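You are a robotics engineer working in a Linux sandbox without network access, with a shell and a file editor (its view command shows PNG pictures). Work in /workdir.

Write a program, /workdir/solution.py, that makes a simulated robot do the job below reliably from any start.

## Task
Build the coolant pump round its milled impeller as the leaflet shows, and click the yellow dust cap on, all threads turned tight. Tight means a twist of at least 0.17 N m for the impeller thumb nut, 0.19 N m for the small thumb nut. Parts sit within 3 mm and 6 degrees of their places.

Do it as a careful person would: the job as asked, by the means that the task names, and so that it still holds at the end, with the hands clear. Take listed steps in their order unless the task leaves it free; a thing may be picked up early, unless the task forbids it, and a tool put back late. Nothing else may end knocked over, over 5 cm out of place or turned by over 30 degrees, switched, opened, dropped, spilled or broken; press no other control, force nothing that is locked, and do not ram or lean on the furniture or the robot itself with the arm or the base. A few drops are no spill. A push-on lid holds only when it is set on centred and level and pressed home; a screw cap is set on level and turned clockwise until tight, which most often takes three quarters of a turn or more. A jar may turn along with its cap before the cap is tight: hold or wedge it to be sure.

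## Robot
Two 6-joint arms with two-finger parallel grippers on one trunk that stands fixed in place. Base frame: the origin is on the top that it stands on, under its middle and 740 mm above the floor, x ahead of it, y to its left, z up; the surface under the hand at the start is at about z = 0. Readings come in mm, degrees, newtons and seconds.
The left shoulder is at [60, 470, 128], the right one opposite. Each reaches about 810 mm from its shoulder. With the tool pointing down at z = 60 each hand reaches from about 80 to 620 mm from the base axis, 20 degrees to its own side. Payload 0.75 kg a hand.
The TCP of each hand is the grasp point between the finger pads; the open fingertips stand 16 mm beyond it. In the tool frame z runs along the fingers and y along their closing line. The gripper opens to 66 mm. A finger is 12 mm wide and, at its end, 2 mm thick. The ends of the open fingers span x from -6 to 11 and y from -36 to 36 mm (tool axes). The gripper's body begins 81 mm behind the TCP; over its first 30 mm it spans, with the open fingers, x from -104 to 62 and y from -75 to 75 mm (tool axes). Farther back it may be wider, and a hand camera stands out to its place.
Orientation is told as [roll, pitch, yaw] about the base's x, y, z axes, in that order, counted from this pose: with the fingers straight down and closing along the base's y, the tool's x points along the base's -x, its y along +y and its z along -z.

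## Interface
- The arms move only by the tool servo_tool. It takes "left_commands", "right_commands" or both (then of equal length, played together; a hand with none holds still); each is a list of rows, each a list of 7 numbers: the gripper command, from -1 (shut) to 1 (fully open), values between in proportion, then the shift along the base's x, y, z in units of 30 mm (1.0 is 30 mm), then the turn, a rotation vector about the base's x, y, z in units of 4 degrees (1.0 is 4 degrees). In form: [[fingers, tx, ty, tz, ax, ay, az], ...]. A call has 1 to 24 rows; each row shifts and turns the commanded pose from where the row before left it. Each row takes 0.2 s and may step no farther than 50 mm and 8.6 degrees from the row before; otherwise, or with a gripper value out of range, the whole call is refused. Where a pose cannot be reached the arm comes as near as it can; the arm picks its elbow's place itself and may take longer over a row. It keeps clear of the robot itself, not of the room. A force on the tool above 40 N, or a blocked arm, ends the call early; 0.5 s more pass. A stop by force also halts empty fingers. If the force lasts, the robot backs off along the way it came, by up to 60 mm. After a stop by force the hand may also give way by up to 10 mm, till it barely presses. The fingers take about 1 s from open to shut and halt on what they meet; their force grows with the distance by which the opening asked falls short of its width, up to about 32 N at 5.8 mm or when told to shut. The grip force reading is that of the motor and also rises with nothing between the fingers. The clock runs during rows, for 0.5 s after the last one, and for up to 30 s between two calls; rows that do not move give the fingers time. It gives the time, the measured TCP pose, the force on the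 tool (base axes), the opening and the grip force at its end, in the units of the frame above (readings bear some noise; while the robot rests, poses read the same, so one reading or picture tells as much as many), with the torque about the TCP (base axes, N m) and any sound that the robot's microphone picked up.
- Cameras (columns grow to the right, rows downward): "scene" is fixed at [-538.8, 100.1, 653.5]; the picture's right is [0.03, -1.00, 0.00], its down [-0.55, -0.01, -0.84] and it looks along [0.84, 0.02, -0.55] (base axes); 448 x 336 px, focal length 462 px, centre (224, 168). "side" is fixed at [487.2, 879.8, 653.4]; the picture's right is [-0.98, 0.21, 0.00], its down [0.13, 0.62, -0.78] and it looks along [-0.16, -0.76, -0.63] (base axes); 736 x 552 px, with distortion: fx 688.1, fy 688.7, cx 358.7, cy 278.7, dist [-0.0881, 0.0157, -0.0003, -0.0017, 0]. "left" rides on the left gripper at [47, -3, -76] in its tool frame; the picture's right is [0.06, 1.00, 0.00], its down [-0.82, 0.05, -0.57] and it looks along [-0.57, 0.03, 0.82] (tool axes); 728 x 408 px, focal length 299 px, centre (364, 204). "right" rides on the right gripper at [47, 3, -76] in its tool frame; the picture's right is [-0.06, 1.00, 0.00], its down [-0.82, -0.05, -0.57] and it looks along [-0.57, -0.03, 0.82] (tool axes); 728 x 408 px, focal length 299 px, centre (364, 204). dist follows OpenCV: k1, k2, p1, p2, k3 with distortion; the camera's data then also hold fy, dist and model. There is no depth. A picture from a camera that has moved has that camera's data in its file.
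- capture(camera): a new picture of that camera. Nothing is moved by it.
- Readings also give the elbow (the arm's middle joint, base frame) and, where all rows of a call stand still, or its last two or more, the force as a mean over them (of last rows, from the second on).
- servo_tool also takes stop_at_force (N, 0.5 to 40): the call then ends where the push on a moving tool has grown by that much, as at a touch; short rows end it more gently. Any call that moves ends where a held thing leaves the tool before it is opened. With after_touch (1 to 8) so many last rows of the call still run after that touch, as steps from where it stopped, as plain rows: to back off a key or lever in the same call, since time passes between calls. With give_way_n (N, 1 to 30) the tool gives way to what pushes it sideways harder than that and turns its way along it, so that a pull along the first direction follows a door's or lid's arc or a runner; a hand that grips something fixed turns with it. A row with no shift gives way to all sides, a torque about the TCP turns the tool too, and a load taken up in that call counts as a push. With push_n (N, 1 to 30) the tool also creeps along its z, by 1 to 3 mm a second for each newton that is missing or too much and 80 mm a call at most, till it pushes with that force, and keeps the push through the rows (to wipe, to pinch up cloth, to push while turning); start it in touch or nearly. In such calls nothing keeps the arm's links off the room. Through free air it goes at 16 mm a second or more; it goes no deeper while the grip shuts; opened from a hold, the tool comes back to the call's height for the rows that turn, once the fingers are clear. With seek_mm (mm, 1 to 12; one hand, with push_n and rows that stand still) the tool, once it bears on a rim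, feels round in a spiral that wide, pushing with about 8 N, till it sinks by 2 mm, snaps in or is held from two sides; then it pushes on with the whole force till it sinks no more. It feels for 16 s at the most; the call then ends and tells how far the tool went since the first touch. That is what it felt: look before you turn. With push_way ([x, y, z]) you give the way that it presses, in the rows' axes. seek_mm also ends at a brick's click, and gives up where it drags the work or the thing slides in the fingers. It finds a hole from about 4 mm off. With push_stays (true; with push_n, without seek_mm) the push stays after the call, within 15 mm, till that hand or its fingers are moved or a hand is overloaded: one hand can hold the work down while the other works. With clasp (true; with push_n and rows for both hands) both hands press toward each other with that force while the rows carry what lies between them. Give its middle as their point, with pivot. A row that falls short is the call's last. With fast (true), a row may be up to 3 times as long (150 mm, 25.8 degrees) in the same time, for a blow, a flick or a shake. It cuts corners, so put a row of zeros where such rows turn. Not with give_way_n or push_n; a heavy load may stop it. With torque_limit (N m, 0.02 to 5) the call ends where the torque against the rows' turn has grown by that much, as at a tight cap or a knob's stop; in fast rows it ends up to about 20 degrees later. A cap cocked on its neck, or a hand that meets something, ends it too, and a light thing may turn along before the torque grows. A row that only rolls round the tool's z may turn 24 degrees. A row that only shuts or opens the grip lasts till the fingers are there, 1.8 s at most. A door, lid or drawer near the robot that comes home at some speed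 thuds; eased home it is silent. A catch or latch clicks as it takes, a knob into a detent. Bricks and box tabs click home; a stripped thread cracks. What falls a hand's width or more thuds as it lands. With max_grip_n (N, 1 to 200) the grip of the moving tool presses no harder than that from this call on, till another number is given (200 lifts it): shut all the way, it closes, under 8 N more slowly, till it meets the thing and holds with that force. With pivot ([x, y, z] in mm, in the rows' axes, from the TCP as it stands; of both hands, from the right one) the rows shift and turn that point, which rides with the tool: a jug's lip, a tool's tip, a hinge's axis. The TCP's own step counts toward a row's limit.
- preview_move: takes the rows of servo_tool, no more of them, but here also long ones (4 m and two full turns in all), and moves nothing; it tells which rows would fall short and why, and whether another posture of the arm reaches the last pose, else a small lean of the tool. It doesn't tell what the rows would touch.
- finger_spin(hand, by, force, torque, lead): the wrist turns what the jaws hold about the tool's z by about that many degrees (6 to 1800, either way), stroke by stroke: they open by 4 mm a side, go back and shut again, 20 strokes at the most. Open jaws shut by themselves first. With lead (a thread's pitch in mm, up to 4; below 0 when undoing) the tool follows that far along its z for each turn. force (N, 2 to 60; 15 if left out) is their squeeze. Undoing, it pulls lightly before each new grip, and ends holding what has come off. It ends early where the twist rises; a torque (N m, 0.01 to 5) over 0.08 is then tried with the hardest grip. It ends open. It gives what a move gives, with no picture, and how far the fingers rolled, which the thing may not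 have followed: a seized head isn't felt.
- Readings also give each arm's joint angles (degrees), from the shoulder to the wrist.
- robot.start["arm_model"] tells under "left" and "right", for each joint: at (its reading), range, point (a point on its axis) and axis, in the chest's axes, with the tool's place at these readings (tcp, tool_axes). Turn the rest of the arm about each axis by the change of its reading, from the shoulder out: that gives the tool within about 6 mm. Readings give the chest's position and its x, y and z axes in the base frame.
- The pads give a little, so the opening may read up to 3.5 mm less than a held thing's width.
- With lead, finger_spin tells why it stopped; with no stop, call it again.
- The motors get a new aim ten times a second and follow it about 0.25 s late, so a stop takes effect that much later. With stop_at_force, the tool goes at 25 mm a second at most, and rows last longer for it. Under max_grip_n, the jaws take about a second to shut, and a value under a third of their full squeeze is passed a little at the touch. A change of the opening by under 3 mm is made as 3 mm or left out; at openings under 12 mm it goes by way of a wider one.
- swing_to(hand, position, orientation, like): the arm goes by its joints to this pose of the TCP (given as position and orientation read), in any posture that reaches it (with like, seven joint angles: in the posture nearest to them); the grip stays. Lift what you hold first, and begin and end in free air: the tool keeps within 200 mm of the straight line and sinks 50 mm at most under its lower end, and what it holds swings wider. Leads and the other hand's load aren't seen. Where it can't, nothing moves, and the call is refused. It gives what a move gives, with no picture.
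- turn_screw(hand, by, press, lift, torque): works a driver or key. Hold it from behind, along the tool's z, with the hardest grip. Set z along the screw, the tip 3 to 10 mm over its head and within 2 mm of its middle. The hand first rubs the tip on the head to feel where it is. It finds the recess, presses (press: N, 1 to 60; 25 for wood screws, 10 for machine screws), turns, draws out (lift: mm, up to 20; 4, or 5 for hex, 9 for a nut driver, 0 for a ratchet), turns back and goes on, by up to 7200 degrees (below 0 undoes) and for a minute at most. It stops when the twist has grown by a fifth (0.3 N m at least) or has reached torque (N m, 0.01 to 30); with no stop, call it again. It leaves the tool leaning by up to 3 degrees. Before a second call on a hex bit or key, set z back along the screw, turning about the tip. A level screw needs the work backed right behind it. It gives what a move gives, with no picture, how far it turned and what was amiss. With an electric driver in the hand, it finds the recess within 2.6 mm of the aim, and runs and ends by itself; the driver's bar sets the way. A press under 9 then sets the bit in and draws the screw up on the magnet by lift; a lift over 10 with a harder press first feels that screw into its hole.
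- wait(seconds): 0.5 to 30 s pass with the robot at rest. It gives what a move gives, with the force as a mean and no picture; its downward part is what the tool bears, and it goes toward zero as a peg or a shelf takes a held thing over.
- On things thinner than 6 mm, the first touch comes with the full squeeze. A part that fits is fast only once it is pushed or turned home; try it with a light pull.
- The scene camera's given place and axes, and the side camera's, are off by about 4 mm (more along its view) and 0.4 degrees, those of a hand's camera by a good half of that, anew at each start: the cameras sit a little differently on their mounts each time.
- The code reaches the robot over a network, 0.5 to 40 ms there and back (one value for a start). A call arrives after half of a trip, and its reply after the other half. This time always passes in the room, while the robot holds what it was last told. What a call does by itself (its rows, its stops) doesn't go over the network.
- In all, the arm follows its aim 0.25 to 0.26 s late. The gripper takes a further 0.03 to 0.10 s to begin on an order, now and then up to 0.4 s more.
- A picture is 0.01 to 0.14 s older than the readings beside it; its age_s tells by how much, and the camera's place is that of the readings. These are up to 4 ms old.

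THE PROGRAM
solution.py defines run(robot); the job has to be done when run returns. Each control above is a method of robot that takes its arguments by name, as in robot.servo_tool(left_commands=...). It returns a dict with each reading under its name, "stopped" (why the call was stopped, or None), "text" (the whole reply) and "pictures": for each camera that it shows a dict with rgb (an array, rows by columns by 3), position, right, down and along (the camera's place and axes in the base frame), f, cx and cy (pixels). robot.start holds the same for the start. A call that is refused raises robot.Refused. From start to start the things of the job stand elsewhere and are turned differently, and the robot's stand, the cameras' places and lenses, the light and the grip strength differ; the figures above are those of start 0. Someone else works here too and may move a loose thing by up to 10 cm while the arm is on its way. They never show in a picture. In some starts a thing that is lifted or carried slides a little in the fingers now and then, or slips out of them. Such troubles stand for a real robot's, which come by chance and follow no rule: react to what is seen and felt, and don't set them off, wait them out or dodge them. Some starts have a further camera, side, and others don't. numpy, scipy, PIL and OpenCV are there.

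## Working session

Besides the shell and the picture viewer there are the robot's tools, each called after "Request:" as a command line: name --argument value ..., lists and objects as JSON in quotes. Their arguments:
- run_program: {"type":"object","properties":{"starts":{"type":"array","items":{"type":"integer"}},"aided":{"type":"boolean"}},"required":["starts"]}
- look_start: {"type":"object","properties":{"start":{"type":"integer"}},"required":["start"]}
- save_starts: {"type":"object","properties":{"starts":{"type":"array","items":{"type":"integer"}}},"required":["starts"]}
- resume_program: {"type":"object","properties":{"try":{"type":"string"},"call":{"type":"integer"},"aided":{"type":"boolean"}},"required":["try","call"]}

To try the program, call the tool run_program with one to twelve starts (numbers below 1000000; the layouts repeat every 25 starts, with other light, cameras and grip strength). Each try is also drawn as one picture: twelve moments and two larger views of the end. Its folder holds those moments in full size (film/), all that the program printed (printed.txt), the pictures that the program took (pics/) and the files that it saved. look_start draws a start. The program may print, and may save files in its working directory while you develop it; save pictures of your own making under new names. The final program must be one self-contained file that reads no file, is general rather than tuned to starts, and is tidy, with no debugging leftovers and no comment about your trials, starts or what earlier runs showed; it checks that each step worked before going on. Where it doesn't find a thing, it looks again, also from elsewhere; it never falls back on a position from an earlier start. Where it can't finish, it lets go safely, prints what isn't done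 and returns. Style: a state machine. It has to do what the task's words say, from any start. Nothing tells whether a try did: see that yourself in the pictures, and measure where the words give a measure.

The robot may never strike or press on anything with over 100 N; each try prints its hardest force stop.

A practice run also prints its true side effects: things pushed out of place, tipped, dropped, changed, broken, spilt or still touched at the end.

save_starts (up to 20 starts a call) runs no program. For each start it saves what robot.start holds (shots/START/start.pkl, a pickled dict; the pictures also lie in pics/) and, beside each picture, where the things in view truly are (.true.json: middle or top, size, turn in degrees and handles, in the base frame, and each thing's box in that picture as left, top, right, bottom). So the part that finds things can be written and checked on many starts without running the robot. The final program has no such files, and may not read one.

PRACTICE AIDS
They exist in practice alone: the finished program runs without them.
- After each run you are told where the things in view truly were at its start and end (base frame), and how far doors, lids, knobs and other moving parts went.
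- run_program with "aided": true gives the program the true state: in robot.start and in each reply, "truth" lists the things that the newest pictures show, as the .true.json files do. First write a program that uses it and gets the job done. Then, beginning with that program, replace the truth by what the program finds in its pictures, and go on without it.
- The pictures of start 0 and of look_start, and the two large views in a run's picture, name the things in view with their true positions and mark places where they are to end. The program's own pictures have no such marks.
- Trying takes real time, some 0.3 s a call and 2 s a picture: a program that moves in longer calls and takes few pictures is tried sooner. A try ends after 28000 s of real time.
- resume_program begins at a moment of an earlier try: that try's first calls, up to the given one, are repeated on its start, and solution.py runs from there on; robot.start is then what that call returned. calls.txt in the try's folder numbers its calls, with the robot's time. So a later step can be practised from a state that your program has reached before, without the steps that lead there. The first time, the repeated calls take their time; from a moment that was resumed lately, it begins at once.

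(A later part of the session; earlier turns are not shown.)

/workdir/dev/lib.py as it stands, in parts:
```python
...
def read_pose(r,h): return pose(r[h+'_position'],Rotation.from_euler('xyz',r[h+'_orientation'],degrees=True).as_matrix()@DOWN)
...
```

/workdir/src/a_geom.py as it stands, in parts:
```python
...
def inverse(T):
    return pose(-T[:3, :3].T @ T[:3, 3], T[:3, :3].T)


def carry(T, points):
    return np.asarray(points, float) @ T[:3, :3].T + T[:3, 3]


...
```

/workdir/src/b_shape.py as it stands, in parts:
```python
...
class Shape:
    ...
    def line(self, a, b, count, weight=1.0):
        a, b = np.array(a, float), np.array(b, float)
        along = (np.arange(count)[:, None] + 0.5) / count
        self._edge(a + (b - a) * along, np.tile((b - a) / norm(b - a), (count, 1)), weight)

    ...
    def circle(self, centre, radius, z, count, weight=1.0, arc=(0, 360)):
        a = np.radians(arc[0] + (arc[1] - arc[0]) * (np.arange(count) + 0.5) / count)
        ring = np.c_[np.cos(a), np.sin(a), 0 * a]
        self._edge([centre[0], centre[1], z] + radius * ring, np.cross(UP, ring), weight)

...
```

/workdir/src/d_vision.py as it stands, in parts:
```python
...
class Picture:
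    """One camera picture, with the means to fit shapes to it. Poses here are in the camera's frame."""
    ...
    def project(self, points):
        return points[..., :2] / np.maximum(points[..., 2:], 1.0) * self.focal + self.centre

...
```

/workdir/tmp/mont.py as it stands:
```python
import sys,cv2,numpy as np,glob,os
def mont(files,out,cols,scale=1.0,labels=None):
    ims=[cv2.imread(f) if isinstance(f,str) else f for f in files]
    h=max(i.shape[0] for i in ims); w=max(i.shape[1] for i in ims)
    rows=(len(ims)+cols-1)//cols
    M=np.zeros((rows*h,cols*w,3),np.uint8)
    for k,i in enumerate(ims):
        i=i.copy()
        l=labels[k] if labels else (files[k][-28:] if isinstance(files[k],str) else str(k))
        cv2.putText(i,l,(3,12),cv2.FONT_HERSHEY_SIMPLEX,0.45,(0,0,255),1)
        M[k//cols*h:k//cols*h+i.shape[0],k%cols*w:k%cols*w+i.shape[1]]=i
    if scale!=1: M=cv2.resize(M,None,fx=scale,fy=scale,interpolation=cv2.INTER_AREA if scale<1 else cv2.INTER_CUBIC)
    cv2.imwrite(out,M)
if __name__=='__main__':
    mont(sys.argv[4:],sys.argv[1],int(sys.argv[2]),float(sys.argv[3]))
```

```bash
cd /workdir && cat > tmp/fr.py <<'E'
import sys; sys.path.insert(0,'/workdir/dev')
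from lib import *
for s in (0,4,14):
    log=pickle.load(open(f'runs/007_start{s}/log.pkl','rb'))
    for hand,spot,rec in log:
        A=np.array([r[0] for r in rec]); Q=np.array([r[1] for r in rec]); L=A-Q
        sg=np.array([1,1,-1,1,1,1])
        Ls=L*sg
        print(s,hand,spot,[r[4] for r in rec if r[4]])
        print('  first',Ls[0],'wait',Ls[1],'long',Ls[2])
        print('  slow- ',Ls[13:17].mean(0),Ls[13:17].std(0),' slow+',Ls[27:31].mean(0),Ls[27:31].std(0))
        print('  fast- ',Ls[[31,35]].mean(0),'after',Ls[[32,36]].mean(0),' fast+',Ls[[33,37]].mean(0),Ls[[34,38]].mean(0))
        print('  half  ',(Ls[27:31].mean(0)-Ls[13:17].mean(0))/2,'mid',(Ls[27:31].mean(0)+Ls[13:17].mean(0))/2)
E
python3 tmp/fr.py
```

```text
0 left (276, 120, 200) []
  first [-0.18  0.75  0.83  0.98  0.17 -0.05] wait [-0.17  0.72  0.77  0.88  0.15 -0.03] long [-0.21  0.69  0.69  0.88  0.1   0.03]
  slow-  [-0.6  -1.61 -0.48  0.76 -0.66 -0.75] [0.06 0.1  0.09 0.08 0.06 0.04]  slow+ [-0.18  0.7   0.52  0.84 -0.22 -0.16] [0.04 0.09 0.1  0.05 0.11 0.09]
  fast-  [-0.55 -1.55 -0.33  0.74 -0.54 -0.75] after [-0.55 -1.47 -0.24  0.79 -0.53 -0.8 ]  fast+ [-0.18  0.65  0.54  0.97 -0.07 -0.2 ] [-0.22  0.57  0.44  0.97 -0.14 -0.24]
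  half   [0.21 1.15 0.5  0.04 0.22 0.3 ] mid [-0.39 -0.46  0.02  0.8  -0.44 -0.45]
0 left (240, 14, 170) []
  first [-0.11  0.26  1.02  0.96  0.26 -0.13] wait [-0.14  0.22  0.8   0.96 -0.03 -0.26] long [-0.14  0.26  0.79  0.96  0.03 -0.37]
  slow-  [-0.41 -1.89 -0.05  0.66 -0.3  -0.37] [0.02 0.14 0.15 0.08 0.13 0.21]  slow+ [-0.22  0.81  1.06  1.09  0.2  -0.45] [0.06 0.08 0.05 0.05 0.04 0.06]
  fast-  [-0.58 -2.06 -0.55  0.74 -0.7  -0.44] after [-0.55 -1.99 -0.47  0.74 -0.68 -0.41]  fast+ [-0.12  0.69  0.94  1.01  0.15 -0.39] [-0.12  0.66  0.9   0.96  0.14 -0.49]
  half   [ 0.1   1.35  0.55  0.22  0.25 -0.04] mid [-0.32 -0.54  0.51  0.87 -0.05 -0.41]
0 left (250, 400, 90) []
  first [-0.82  1.54  0.49  1.3  -0.57 -1.57] wait [-0.87  1.51  0.42  1.3  -0.6  -1.63] long [-0.84  1.55  0.39  1.19 -0.57 -1.55]
  slow-  [-1.16 -0.2  -0.61  0.92 -1.14 -1.51] [0.03 0.16 0.07 0.06 0.05 0.05]  slow+ [-0.95  1.44  0.28  1.11 -1.   -1.48] [0.09 0.1  0.03 0.1  0.03 0.06]
  fast-  [-1.15  0.11 -0.58  0.69 -1.56 -1.72] after [-1.12  0.27 -0.45  0.75 -1.44 -1.66]  fast+ [-0.71  1.87  0.49  1.13 -0.98 -1.29] [-0.8   1.78  0.43  1.13 -1.01 -1.38]
  half   [0.11 0.82 0.45 0.09 0.07 0.01] mid [-1.05  0.62 -0.16  1.01 -1.07 -1.49]
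0 left (540, 250, 70) []
  first [-0.19  0.81  1.24  1.07  0.43 -0.4 ] wait [-0.16  0.82  1.36  0.97  0.44 -0.35] long [-0.19  0.77  1.26  0.97  0.39 -0.37]
  slow-  [-0.44 -2.06  0.24  0.59 -0.05 -0.57] [0.05 0.08 0.04 0.11 0.04 0.24]  slow+ [-0.19  0.72  1.14  0.96  0.18 -0.38] [0.02 0.19 0.25 0.03 0.18 0.04]
  fast-  [-0.51 -2.01  0.11  0.6  -0.29 -0.83] after [-0.51 -1.98  0.12  0.7  -0.3  -0.86]  fast+ [-0.17  0.72  1.21  1.01  0.19 -0.42] [-0.16  0.7   1.18  0.96  0.18 -0.4 ]
  half   [0.13 1.39 0.45 0.19 0.11 0.09] mid [-0.31 -0.67  0.69  0.78  0.07 -0.48]
0 right (200, -150, 110) []
  first [ 0.64  1.28  0.59 -0.93 -0.58  1.19] wait [ 0.62  1.23  0.53 -0.93 -0.6   1.17] long [ 0.59  1.28  0.51 -0.93 -0.57  1.14]
  slow-  [ 0.42 -0.86 -0.61 -1.33 -1.27  0.67] [0.04 0.08 0.08 0.09 0.05 0.03]  slow+ [ 0.71  1.54  0.74 -1.05 -0.5   0.88] [0.04 0.04 0.06 0.03 0.08 0.06]
  fast-  [ 0.35 -0.76 -0.52 -1.16 -1.22  0.8 ] after [ 0.38 -0.7  -0.46 -1.05 -1.18  0.74]  fast+ [ 0.68  1.55  0.87 -0.94 -0.42  1.09] [ 0.63  1.46  0.78 -0.94 -0.53  1.04]
  half   [0.15 1.2  0.68 0.14 0.39 0.1 ] mid [ 0.56  0.34  0.07 -1.19 -0.88  0.77]
0 right (60, -300, 100) []
  first [ 0.9   2.29  0.31 -0.81 -1.17  0.93] wait [ 0.87  2.25  0.25 -0.81 -1.29  0.9 ] long [ 0.83  2.24  0.14 -0.81 -1.29  0.86]
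  slow-  [ 0.97  0.85 -0.84 -1.15 -1.98  1.44] [0.22 0.15 0.07 0.13 0.06 0.35]  slow+ [ 0.74  2.29  0.08 -1.03 -1.62  1.16] [0.07 0.11 0.05 0.08 0.05 0.1 ]
  fast-  [ 0.76  0.79 -0.94 -1.17 -2.1   1.19] after [ 0.76  0.87 -0.87 -1.12 -2.06  1.16]  fast+ [ 1.04  2.17  0.09 -0.97 -1.43  1.37] [ 0.86  1.94 -0.15 -0.97 -1.68  1.13]
  half   [-0.11  0.72  0.46  0.06  0.18 -0.14] mid [ 0.86  1.57 -0.38 -1.09 -1.8   1.3 ]
4 left (276, 120, 200) []
  first [-0.2   0.96  0.94  0.97 -0.02 -0.07] wait [-0.21  0.93  0.87  0.97 -0.06 -0.08] long [-0.24  0.93  0.8   0.98 -0.03 -0.11]
  slow-  [-0.51 -1.2  -0.2   0.74 -0.51 -0.45] [0.06 0.11 0.16 0.06 0.11 0.16]  slow+ [-0.29  0.75  0.66  1.07 -0.24 -0.1 ] [0.06 0.14 0.11 0.05 0.09 0.08]
  fast-  [-0.63 -1.41 -0.51  0.69 -0.81 -0.68] after [-0.6  -1.27 -0.32  0.8  -0.55 -0.66]  fast+ [-0.34  0.94  0.91  1.07 -0.08 -0.36] [-0.37  0.84  0.76  1.06 -0.18 -0.45]
  half   [0.11 0.98 0.43 0.17 0.14 0.18] mid [-0.4  -0.23  0.23  0.9  -0.37 -0.27]
4 left (240, 14, 170) []
  first [-0.16  0.57  1.39  1.17  0.21  0.12] wait [-0.21  0.59  1.36  1.17  0.27  0.07] long [-0.22  0.5   1.18  1.17  0.17  0.06]
  slow-  [-0.39 -1.54  0.06  0.63 -0.31 -0.53] [0.01 0.05 0.08 0.03 0.05 0.02]  slow+ [-0.12  0.88  1.09  0.92  0.09 -0.08] [0.06 0.01 0.08 0.06 0.06 0.17]
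  fast-  [-0.5  -1.39  0.42  0.79 -0.09 -0.72] after [-0.46 -1.21  0.67  0.79  0.12 -0.64]  fast+ [-0.13  0.97  1.44  0.92  0.32 -0.11] [-0.16  0.94  1.38  0.92  0.29 -0.09]
  half   [0.14 1.21 0.51 0.14 0.2  0.22] mid [-0.25 -0.33  0.58  0.77 -0.11 -0.3 ]
4 left (250, 400, 90) []
  first [-0.83  1.55  0.5   1.06 -0.95 -1.46] wait [-0.9   1.51  0.31  1.05 -1.21 -1.53] long [-1.01  1.47  0.16  1.05 -1.21 -1.64]
  slow-  [-1.08  0.31 -0.63  0.7  -1.41 -1.48] [0.07 0.18 0.12 0.04 0.08 0.12]  slow+ [-1.26  1.76  0.4   1.07 -1.18 -1.88] [0.11 0.13 0.08 0.15 0.07 0.23]
  fast-  [-1.46  0.49 -0.64  0.86 -1.7  -2.09] after [-1.45  0.54 -0.57  0.92 -1.65 -2.11]  fast+ [-1.1   1.92  0.46  1.17 -1.22 -1.68] [-1.14  1.87  0.39  1.17 -1.29 -1.72]
  half   [-0.09  0.72  0.51  0.18  0.11 -0.2 ] mid [-1.17  1.03 -0.11  0.89 -1.3  -1.68]
4 left (540, 250, 70) []
  first [-0.22  0.77  1.6   1.06  0.53 -0.52] wait [-0.23  0.81  1.66  1.06  0.64 -0.53] long [-0.29  0.76  1.5   1.06  0.54 -0.49]
  slow-  [-0.63 -1.66  0.44  0.79 -0.1  -0.9 ] [0.01 0.17 0.06 0.05 0.08 0.08]  slow+ [-0.3   1.07  1.77  0.96  0.48 -0.42] [0.03 0.17 0.18 0.14 0.1  0.08]
  fast-  [-0.66 -1.83 -0.05  0.81 -0.52 -0.76] after [-0.61 -1.77  0.03  0.86 -0.46 -0.78]  fast+ [-0.25  0.9   1.48  0.95  0.27 -0.58] [-0.26  0.89  1.42  0.96  0.28 -0.59]
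  half   [0.17 1.36 0.66 0.09 0.29 0.24] mid [-0.47 -0.3   1.1   0.88  0.19 -0.66]
4 right (200, -150, 110) []
  first [ 0.69  1.27  0.57 -0.94 -0.6   0.87] wait [ 0.72  1.32  0.6  -1.05 -0.51  0.94] long [ 0.77  1.26  0.46 -1.04 -0.59  0.99]
  slow-  [ 0.39 -0.46 -0.52 -1.17 -1.29  0.58] [0.06 0.09 0.1  0.21 0.16 0.09]  slow+ [ 0.53  1.53  0.7  -0.96 -0.57  0.99] [0.05 0.02 0.04 0.09 0.04 0.08]
  fast-  [ 0.3  -0.49 -0.58 -1.27 -1.41  0.75] after [ 0.35 -0.34 -0.42 -1.22 -1.35  0.74]  fast+ [ 0.67  1.52  0.65 -0.88 -0.66  1.07] [ 0.64  1.44  0.58 -0.88 -0.71  1.09]
  half   [0.07 0.99 0.61 0.1  0.36 0.2 ] mid [ 0.46  0.54  0.09 -1.07 -0.93  0.78]
4 right (60, -300, 100) []
  first [ 0.85  2.02  0.01 -0.7  -1.71  1.26] wait [ 0.78  2.   -0.   -0.7  -1.7   1.19] long [ 0.78  1.98 -0.1  -0.7  -1.68  1.29]
  slow-  [ 0.87  0.85 -1.01 -1.23 -2.11  1.06] [0.17 0.05 0.05 0.14 0.06 0.09]  slow+ [ 0.89  1.97 -0.13 -0.89 -1.71  1.02] [0.12 0.12 0.06 0.09 0.09 0.22]
  fast-  [ 0.73  0.75 -1.08 -1.22 -2.15  1.01] after [ 0.77  0.82 -1.03 -1.22 -2.12  1.05]  fast+ [ 0.84  1.8  -0.17 -0.76 -1.61  1.03] [ 0.8   1.71 -0.24 -0.76 -1.64  0.98]
  half   [ 0.01  0.56  0.44  0.17  0.2  -0.02] mid [ 0.88  1.41 -0.57 -1.06 -1.91  1.04]
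14 left (276, 120, 200) []
  first [0.29 0.19 0.79 0.18 0.2  0.42] wait [0.28 0.16 0.7  0.18 0.15 0.41] long [0.24 0.09 0.5  0.19 0.12 0.47]
  slow-  [-0.02 -1.62 -0.05 -0.16  0.    0.  ] [0.03 0.06 0.05 0.08 0.02 0.17]  slow+ [0.13 0.49 1.2  0.07 0.63 0.26] [0.06 0.11 0.09 0.08 0.04 0.02]
  fast-  [-0.15 -1.68  0.12 -0.15  0.25 -0.25] after [-0.14 -1.64  0.17 -0.15  0.25 -0.24]  fast+ [0.21 0.39 1.13 0.04 0.6  0.45] [0.2  0.34 1.07 0.04 0.59 0.44]
  half   [0.08 1.05 0.63 0.12 0.32 0.13] mid [ 0.06 -0.57  0.57 -0.04  0.32  0.13]
14 left (240, 14, 170) []
  first [0.3  0.48 1.56 0.09 0.99 0.44] wait [0.28 0.56 1.68 0.09 1.13 0.43] long [0.26 0.48 1.55 0.09 1.07 0.41]
  slow-  [-0.09 -1.9   0.54 -0.12  0.42 -0.3 ] [0.03 0.21 0.11 0.06 0.2  0.12]  slow+ [0.07 0.3  1.04 0.27 0.58 0.11] [0.07 0.08 0.07 0.08 0.06 0.05]
  fast-  [-0.04 -2.15 -0.14 -0.25 -0.04 -0.19] after [-0.02 -2.07 -0.08 -0.2  -0.01 -0.17]  fast+ [0.05 0.24 1.12 0.23 0.64 0.19] [0.03 0.21 1.14 0.23 0.68 0.17]
  half   [0.08 1.1  0.25 0.19 0.08 0.2 ] mid [-0.01 -0.8   0.79  0.08  0.5  -0.1 ]
14 left (250, 400, 90) []
  first [ 0.32  1.22  0.76 -0.02 -0.04  0.1 ] wait [ 0.18  0.89  0.7  -0.03 -0.07  0.06] long [ 0.18  0.9   0.61 -0.02 -0.08  0.06]
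  slow-  [ 0.33 -0.37 -0.21 -0.21 -0.4   0.14] [0.14 0.11 0.06 0.14 0.07 0.23]  slow+ [0.37 0.9  0.82 0.04 0.07 0.24] [0.14 0.17 0.06 0.12 0.08 0.33]
  fast-  [-0.04 -0.48 -0.43 -0.26 -0.45 -0.34] after [ 0.   -0.38 -0.32 -0.26 -0.39 -0.3 ]  fast+ [0.33 0.92 0.71 0.15 0.19 0.19] [0.23 0.89 0.68 0.15 0.2  0.08]
  half   [0.02 0.63 0.52 0.13 0.24 0.05] mid [ 0.35  0.26  0.31 -0.08 -0.16  0.19]
14 left (540, 250, 70) []
  first [0.25 0.39 1.26 0.06 0.68 0.1 ] wait [0.23 0.46 1.38 0.06 0.84 0.09] long [0.22 0.4  1.26 0.06 0.77 0.08]
  slow-  [-0.07 -2.11  0.54 -0.25  0.52 -0.24] [0.03 0.11 0.09 0.05 0.11 0.08]  slow+ [ 0.09  0.32  1.29  0.25  0.61 -0.02] [0.02 0.11 0.09 0.13 0.07 0.06]
  fast-  [-0.04 -2.16  0.14 -0.25  0.05 -0.08] after [-0.04 -2.03  0.41 -0.2   0.34 -0.03]  fast+ [0.23 0.26 1.11 0.11 0.5  0.18] [0.25 0.23 1.06 0.01 0.49 0.21]
  half   [0.08 1.22 0.37 0.25 0.05 0.11] mid [ 0.01 -0.9   0.92  0.    0.57 -0.13]
14 right (200, -150, 110) []
  first [ 0.33  1.31  1.16 -0.52  0.16  0.67] wait [ 0.34  1.21  1.05 -0.63  0.06  0.72] long [ 0.28  1.13  0.92 -0.63 -0.    0.66]
  slow-  [ 0.2  -1.07 -0.07 -0.9  -0.62  0.5 ] [0.09 0.06 0.07 0.03 0.05 0.37]  slow+ [ 0.38  1.06  0.93 -0.68 -0.08  0.63] [0.09 0.08 0.06 0.06 0.02 0.09]
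  fast-  [ 0.23 -0.9   0.09 -1.06 -0.52  0.58] after [ 0.26 -0.87  0.13 -1.   -0.51  0.59]  fast+ [ 0.53  1.1   1.15 -0.52  0.2   0.78] [ 0.5   1.07  1.09 -0.52  0.18  0.74]
  half   [0.09 1.07 0.5  0.11 0.27 0.06] mid [ 0.29 -0.    0.43 -0.79 -0.35  0.57]
14 right (60, -300, 100) []
  first [ 0.47  1.51  0.47 -0.4  -0.73  0.54] wait [ 0.44  1.49  0.42 -0.4  -0.76  0.6 ] long [ 0.41  1.4   0.24 -0.4  -0.85  0.57]
  slow-  [ 0.42  0.35 -0.37 -0.85 -1.14  0.55] [0.03 0.02 0.06 0.04 0.1  0.09]  slow+ [ 0.42  1.58  0.48 -0.51 -0.75  0.55] [0.02 0.11 0.08 0.05 0.08 0.07]
  fast-  [ 0.31  0.18 -0.49 -0.85 -1.38  0.65] after [ 0.3   0.36 -0.37 -0.79 -1.28  0.52]  fast+ [ 0.49  1.61  0.6  -0.4  -0.61  0.6 ] [ 0.44  1.54  0.53 -0.4  -0.6   0.6 ]
  half   [ 0.    0.61  0.43  0.17  0.2  -0.  ] mid [ 0.42  0.96  0.05 -0.68 -0.95  0.55]
```

View /workdir/runs/007_start14/film.png

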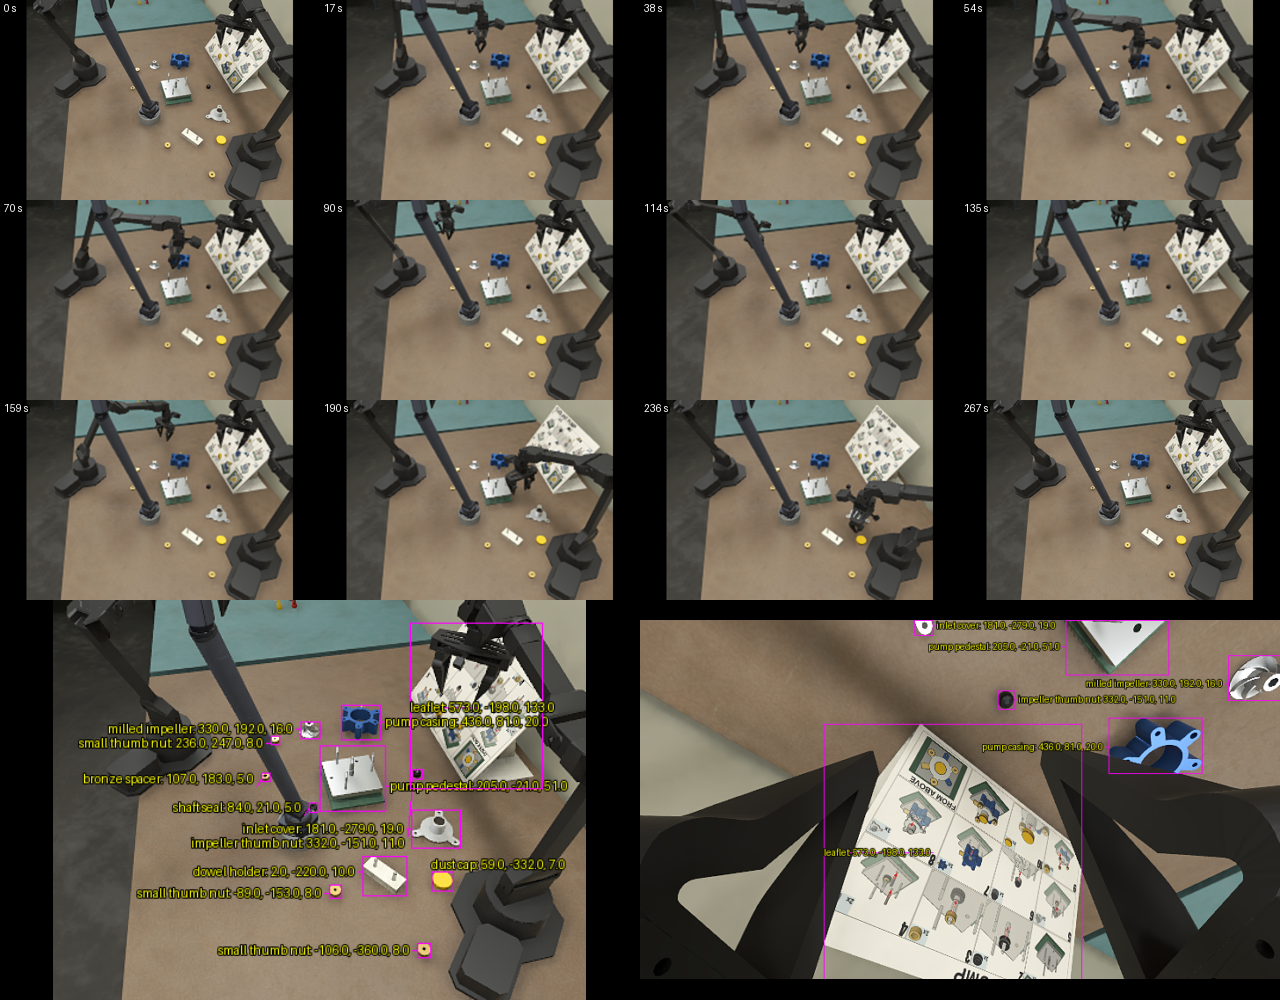

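```bash
cd /workdir && head -c 1500 runs/007_start14/calls.txt; echo; cat shots/14/pics/000_right.true.json 2>/dev/null | head -c 1200 || ls shots/14 shots/14/pics; ls shots/14 shots/14/pics | head -30
```

```text
1 4.6 s servo_tool
2 6.1 s servo_tool
3 7.2 s servo_tool
4 8.0 s servo_tool
5 10.3 s servo_tool
6 11.1 s servo_tool
7 11.8 s servo_tool
8 12.5 s servo_tool
9 13.3 s servo_tool
10 14.0 s servo_tool
11 14.8 s servo_tool
12 15.5 s servo_tool
13 16.2 s servo_tool
14 17.0 s servo_tool
15 17.7 s servo_tool
16 18.4 s servo_tool
17 19.2 s servo_tool
18 19.9 s servo_tool
19 20.6 s servo_tool
20 21.4 s servo_tool
21 22.1 s servo_tool
22 22.8 s servo_tool
23 23.6 s servo_tool
24 24.3 s servo_tool
25 25.1 s servo_tool
26 25.8 s servo_tool
27 26.5 s servo_tool
28 27.3 s servo_tool
29 28.0 s servo_tool
30 28.7 s servo_tool
31 29.5 s servo_tool
32 30.2 s servo_tool
33 30.9 s servo_tool
34 31.9 s servo_tool
35 32.6 s servo_tool
36 33.5 s servo_tool
37 34.3 s servo_tool
38 35.2 s servo_tool
39 36.0 s servo_tool
40 36.9 s servo_tool
41 37.6 s servo_tool
42 38.4 s servo_tool
43 39.1 s servo_tool
44 39.8 s servo_tool
45 40.6 s servo_tool
46 41.3 s servo_tool
47 42.0 s servo_tool
48 43.4 s servo_tool
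49 45.5 s servo_tool
50 47.0 s servo_tool
51 48.2 s servo_tool
52 48.9 s servo_tool
53 51.3 s servo_tool
54 52.0 s servo_tool
55 52.7 s servo_tool
56 53.5 s servo_tool
57 54.2 s servo_tool
58 54.9 s servo_tool
59 55.7 s servo_tool
60 56.4 s servo_tool
61 57.4 s servo_tool
62 58.1 s servo_tool
63 58.8 s servo_tool
64 59.6 s servo_tool
65 60.3 s servo_tool
66 61.0 s servo_tool
67 61.8 s servo_tool
68 62.7 s servo_tool
69 63.4 s servo_tool
70 64.2 s servo_tool
71 64.9 s servo_tool
72 65.6 s servo_tool
7
{"time_s": 0.0, "things": [{"name": "shaft seal", "centre": [84.0, 21.0, 5.0], "size": [28.0, 28.0, 9.0], "yaw": 111.0, "tilt": 0, "foot_top_z": [0.0, 9.0]}, {"name": "bronze spacer", "centre": [107.0, 183.0, 5.0], "size": [21.0, 21.0, 9.0], "yaw": 159.0, "tilt": 0, "foot_top_z": [0.0, 9.0]}, {"name": "milled impeller", "centre": [330.0, 192.0, 16.0], "size": [56.0, 56.0, 31.0], "yaw": 78.0, "tilt": 0, "foot_top_z": [0.0, 31.0], "box": [673, 34, 728, 86]}, {"name": "dowel pin", "centre": [7.0, -196.0, 24.0], "size": [8.0, 8.0, 40.0], "yaw": -100.0, "tilt": 0, "foot_top_z": [4.0, 44.0]}, {"name": "dowel pin", "centre": [-2.0, -245.0, 24.0], "size": [8.0, 8.0, 40.0], "yaw": -100.0, "tilt": 0, "foot_top_z": [4.0, 44.0]}, {"name": "pump casing", "centre": [436.0, 81.0, 20.0], "size": [115.0, 124.0, 40.0], "yaw": -7.0, "tilt": 0, "foot_top_z": [0.0, 40.0], "box": [535, 108, 643, 174]}, {"name": "inlet cover", "centre": [181.0, -279.0, 19.0], "size": [111.0, 100.0, 38.0], "yaw": 166.0, "tilt": 0, "foot_top_z": [0.0, 38.0], "box": [312, 0, 332, 15]}, {"name": "impeller thumb nut", "centre": [332.0, -151.0, 11.0], "size": [22.0, 22.0, 21.0], "yaw": -36.0, "tilt": 0, "foot_top_z": [0.0, 21.shots/14:
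pics
start.pkl

shots/14/pics:
000_left.json
000_left.png
000_left.true.json
000_right.json
000_right.png
000_right.true.json
000_scene.json
000_scene.png
000_scene.true.json
000_side.json
000_side.png
000_side.true.json
```

```bash
cd /workdir && cat > tmp/g1.py <<'E'
import sys; sys.path.insert(0,'/workdir/dev')
from lib import *
out=[]
for s in (0,14,7):
    st=pickle.load(open(f'shots/{s}/start.pkl','rb'))
    for cam,h in(('side','left'),('scene','left'),('side','right')):
        if cam not in st['pictures']: continue
        pic=Picture(st['pictures'][cam]); T=read_pose(st,h); C=inverse(pic.told)@T
        c=pic.project(carry(C,[0,0,-80])); R=int(pic.focal[0]*170/carry(C,[0,0,-80])[2])
        S=420/(2*R)
        M=np.array([[S,0,210-S*c[0]],[0,S,210-S*c[1]]])
        im=cv2.warpAffine(pic.rgb[:,:,::-1],M,(420,420),flags=cv2.INTER_CUBIC); im=cv2.convertScaleAbs((im/255.)**.55*255)
        def P(p): return tuple(int(x) for x in M@np.r_[pic.project(carry(C,p)),1])
        for z in(-81,-111):
            q=[(-104,-75,z),(62,-75,z),(62,75,z),(-104,75,z)]
            for a,b in zip(q,q[1:]+q[:1]): cv2.line(im,P(a),P(b),(0,255,0) if z==-81 else (0,160,255),1)
        cv2.circle(im,P((47,0,-76)),3,(0,0,255),-1); cv2.circle(im,P((0,0,0)),3,(255,0,0),-1)
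        out.append(im)
out=out[:6]
cv2.imwrite('tmp/g1.png',np.vstack([np.hstack(out[:3]),np.hstack(out[3:6])]))
E
python3 tmp/g1.py
```

```text
(no output)
```

View /workdir/tmp/g1.png

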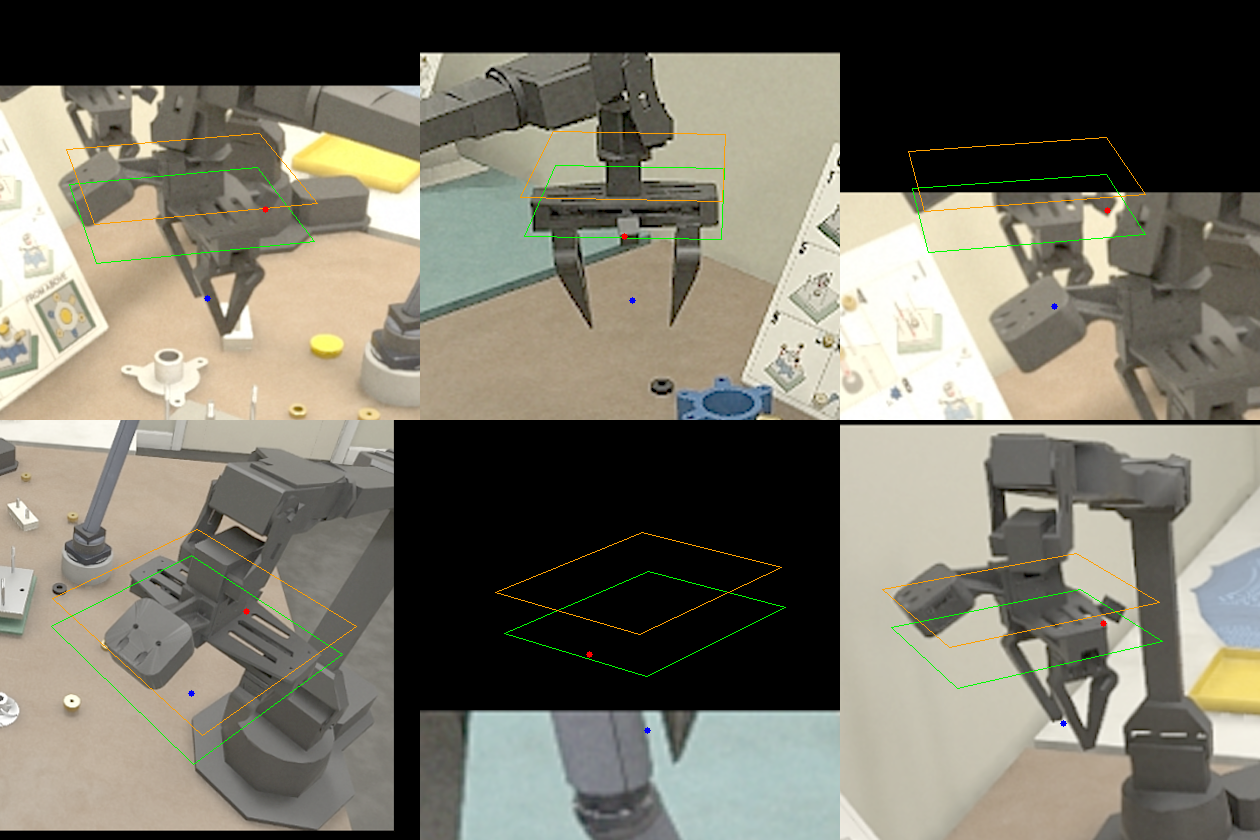

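```bash
cd /workdir && for d in runs/003_start0 runs/004_start0 runs/005_start0 runs/006_start0; do echo == $d; ls $d | head; grep -i -n -E "short|preview|reach" $d/printed.txt | cut -c1-400 | head -8; done
```

```text
== runs/003_start0
calls.txt
film
film.png
log.pkl
pics
printed.txt
solution.py
== runs/004_start0
calls.txt
film
film.png
log.pkl
pics
printed.txt
solution.py
25:left hand out of reach, approached as far as the arm can: row 2 (row 2: the arm is stretched; short by 10.0 mm and 6.0 degrees)
49:left hand out of reach, approached as far as the arm can: row 3 (row 3: the arm is stretched; short by 10.0 mm and 6.0 degrees)
77:left hand out of reach, approached as far as the arm can: row 8 (row 8: the arm would meet the robot's body; short by 3.0 mm and 3.0 degrees)
== runs/005_start0
calls.txt
film
film.png
log.pkl
pics
printed.txt
solution.py
== runs/006_start0
calls.txt
film
film.png
log.pkl
pics
printed.txt
solution.py
```

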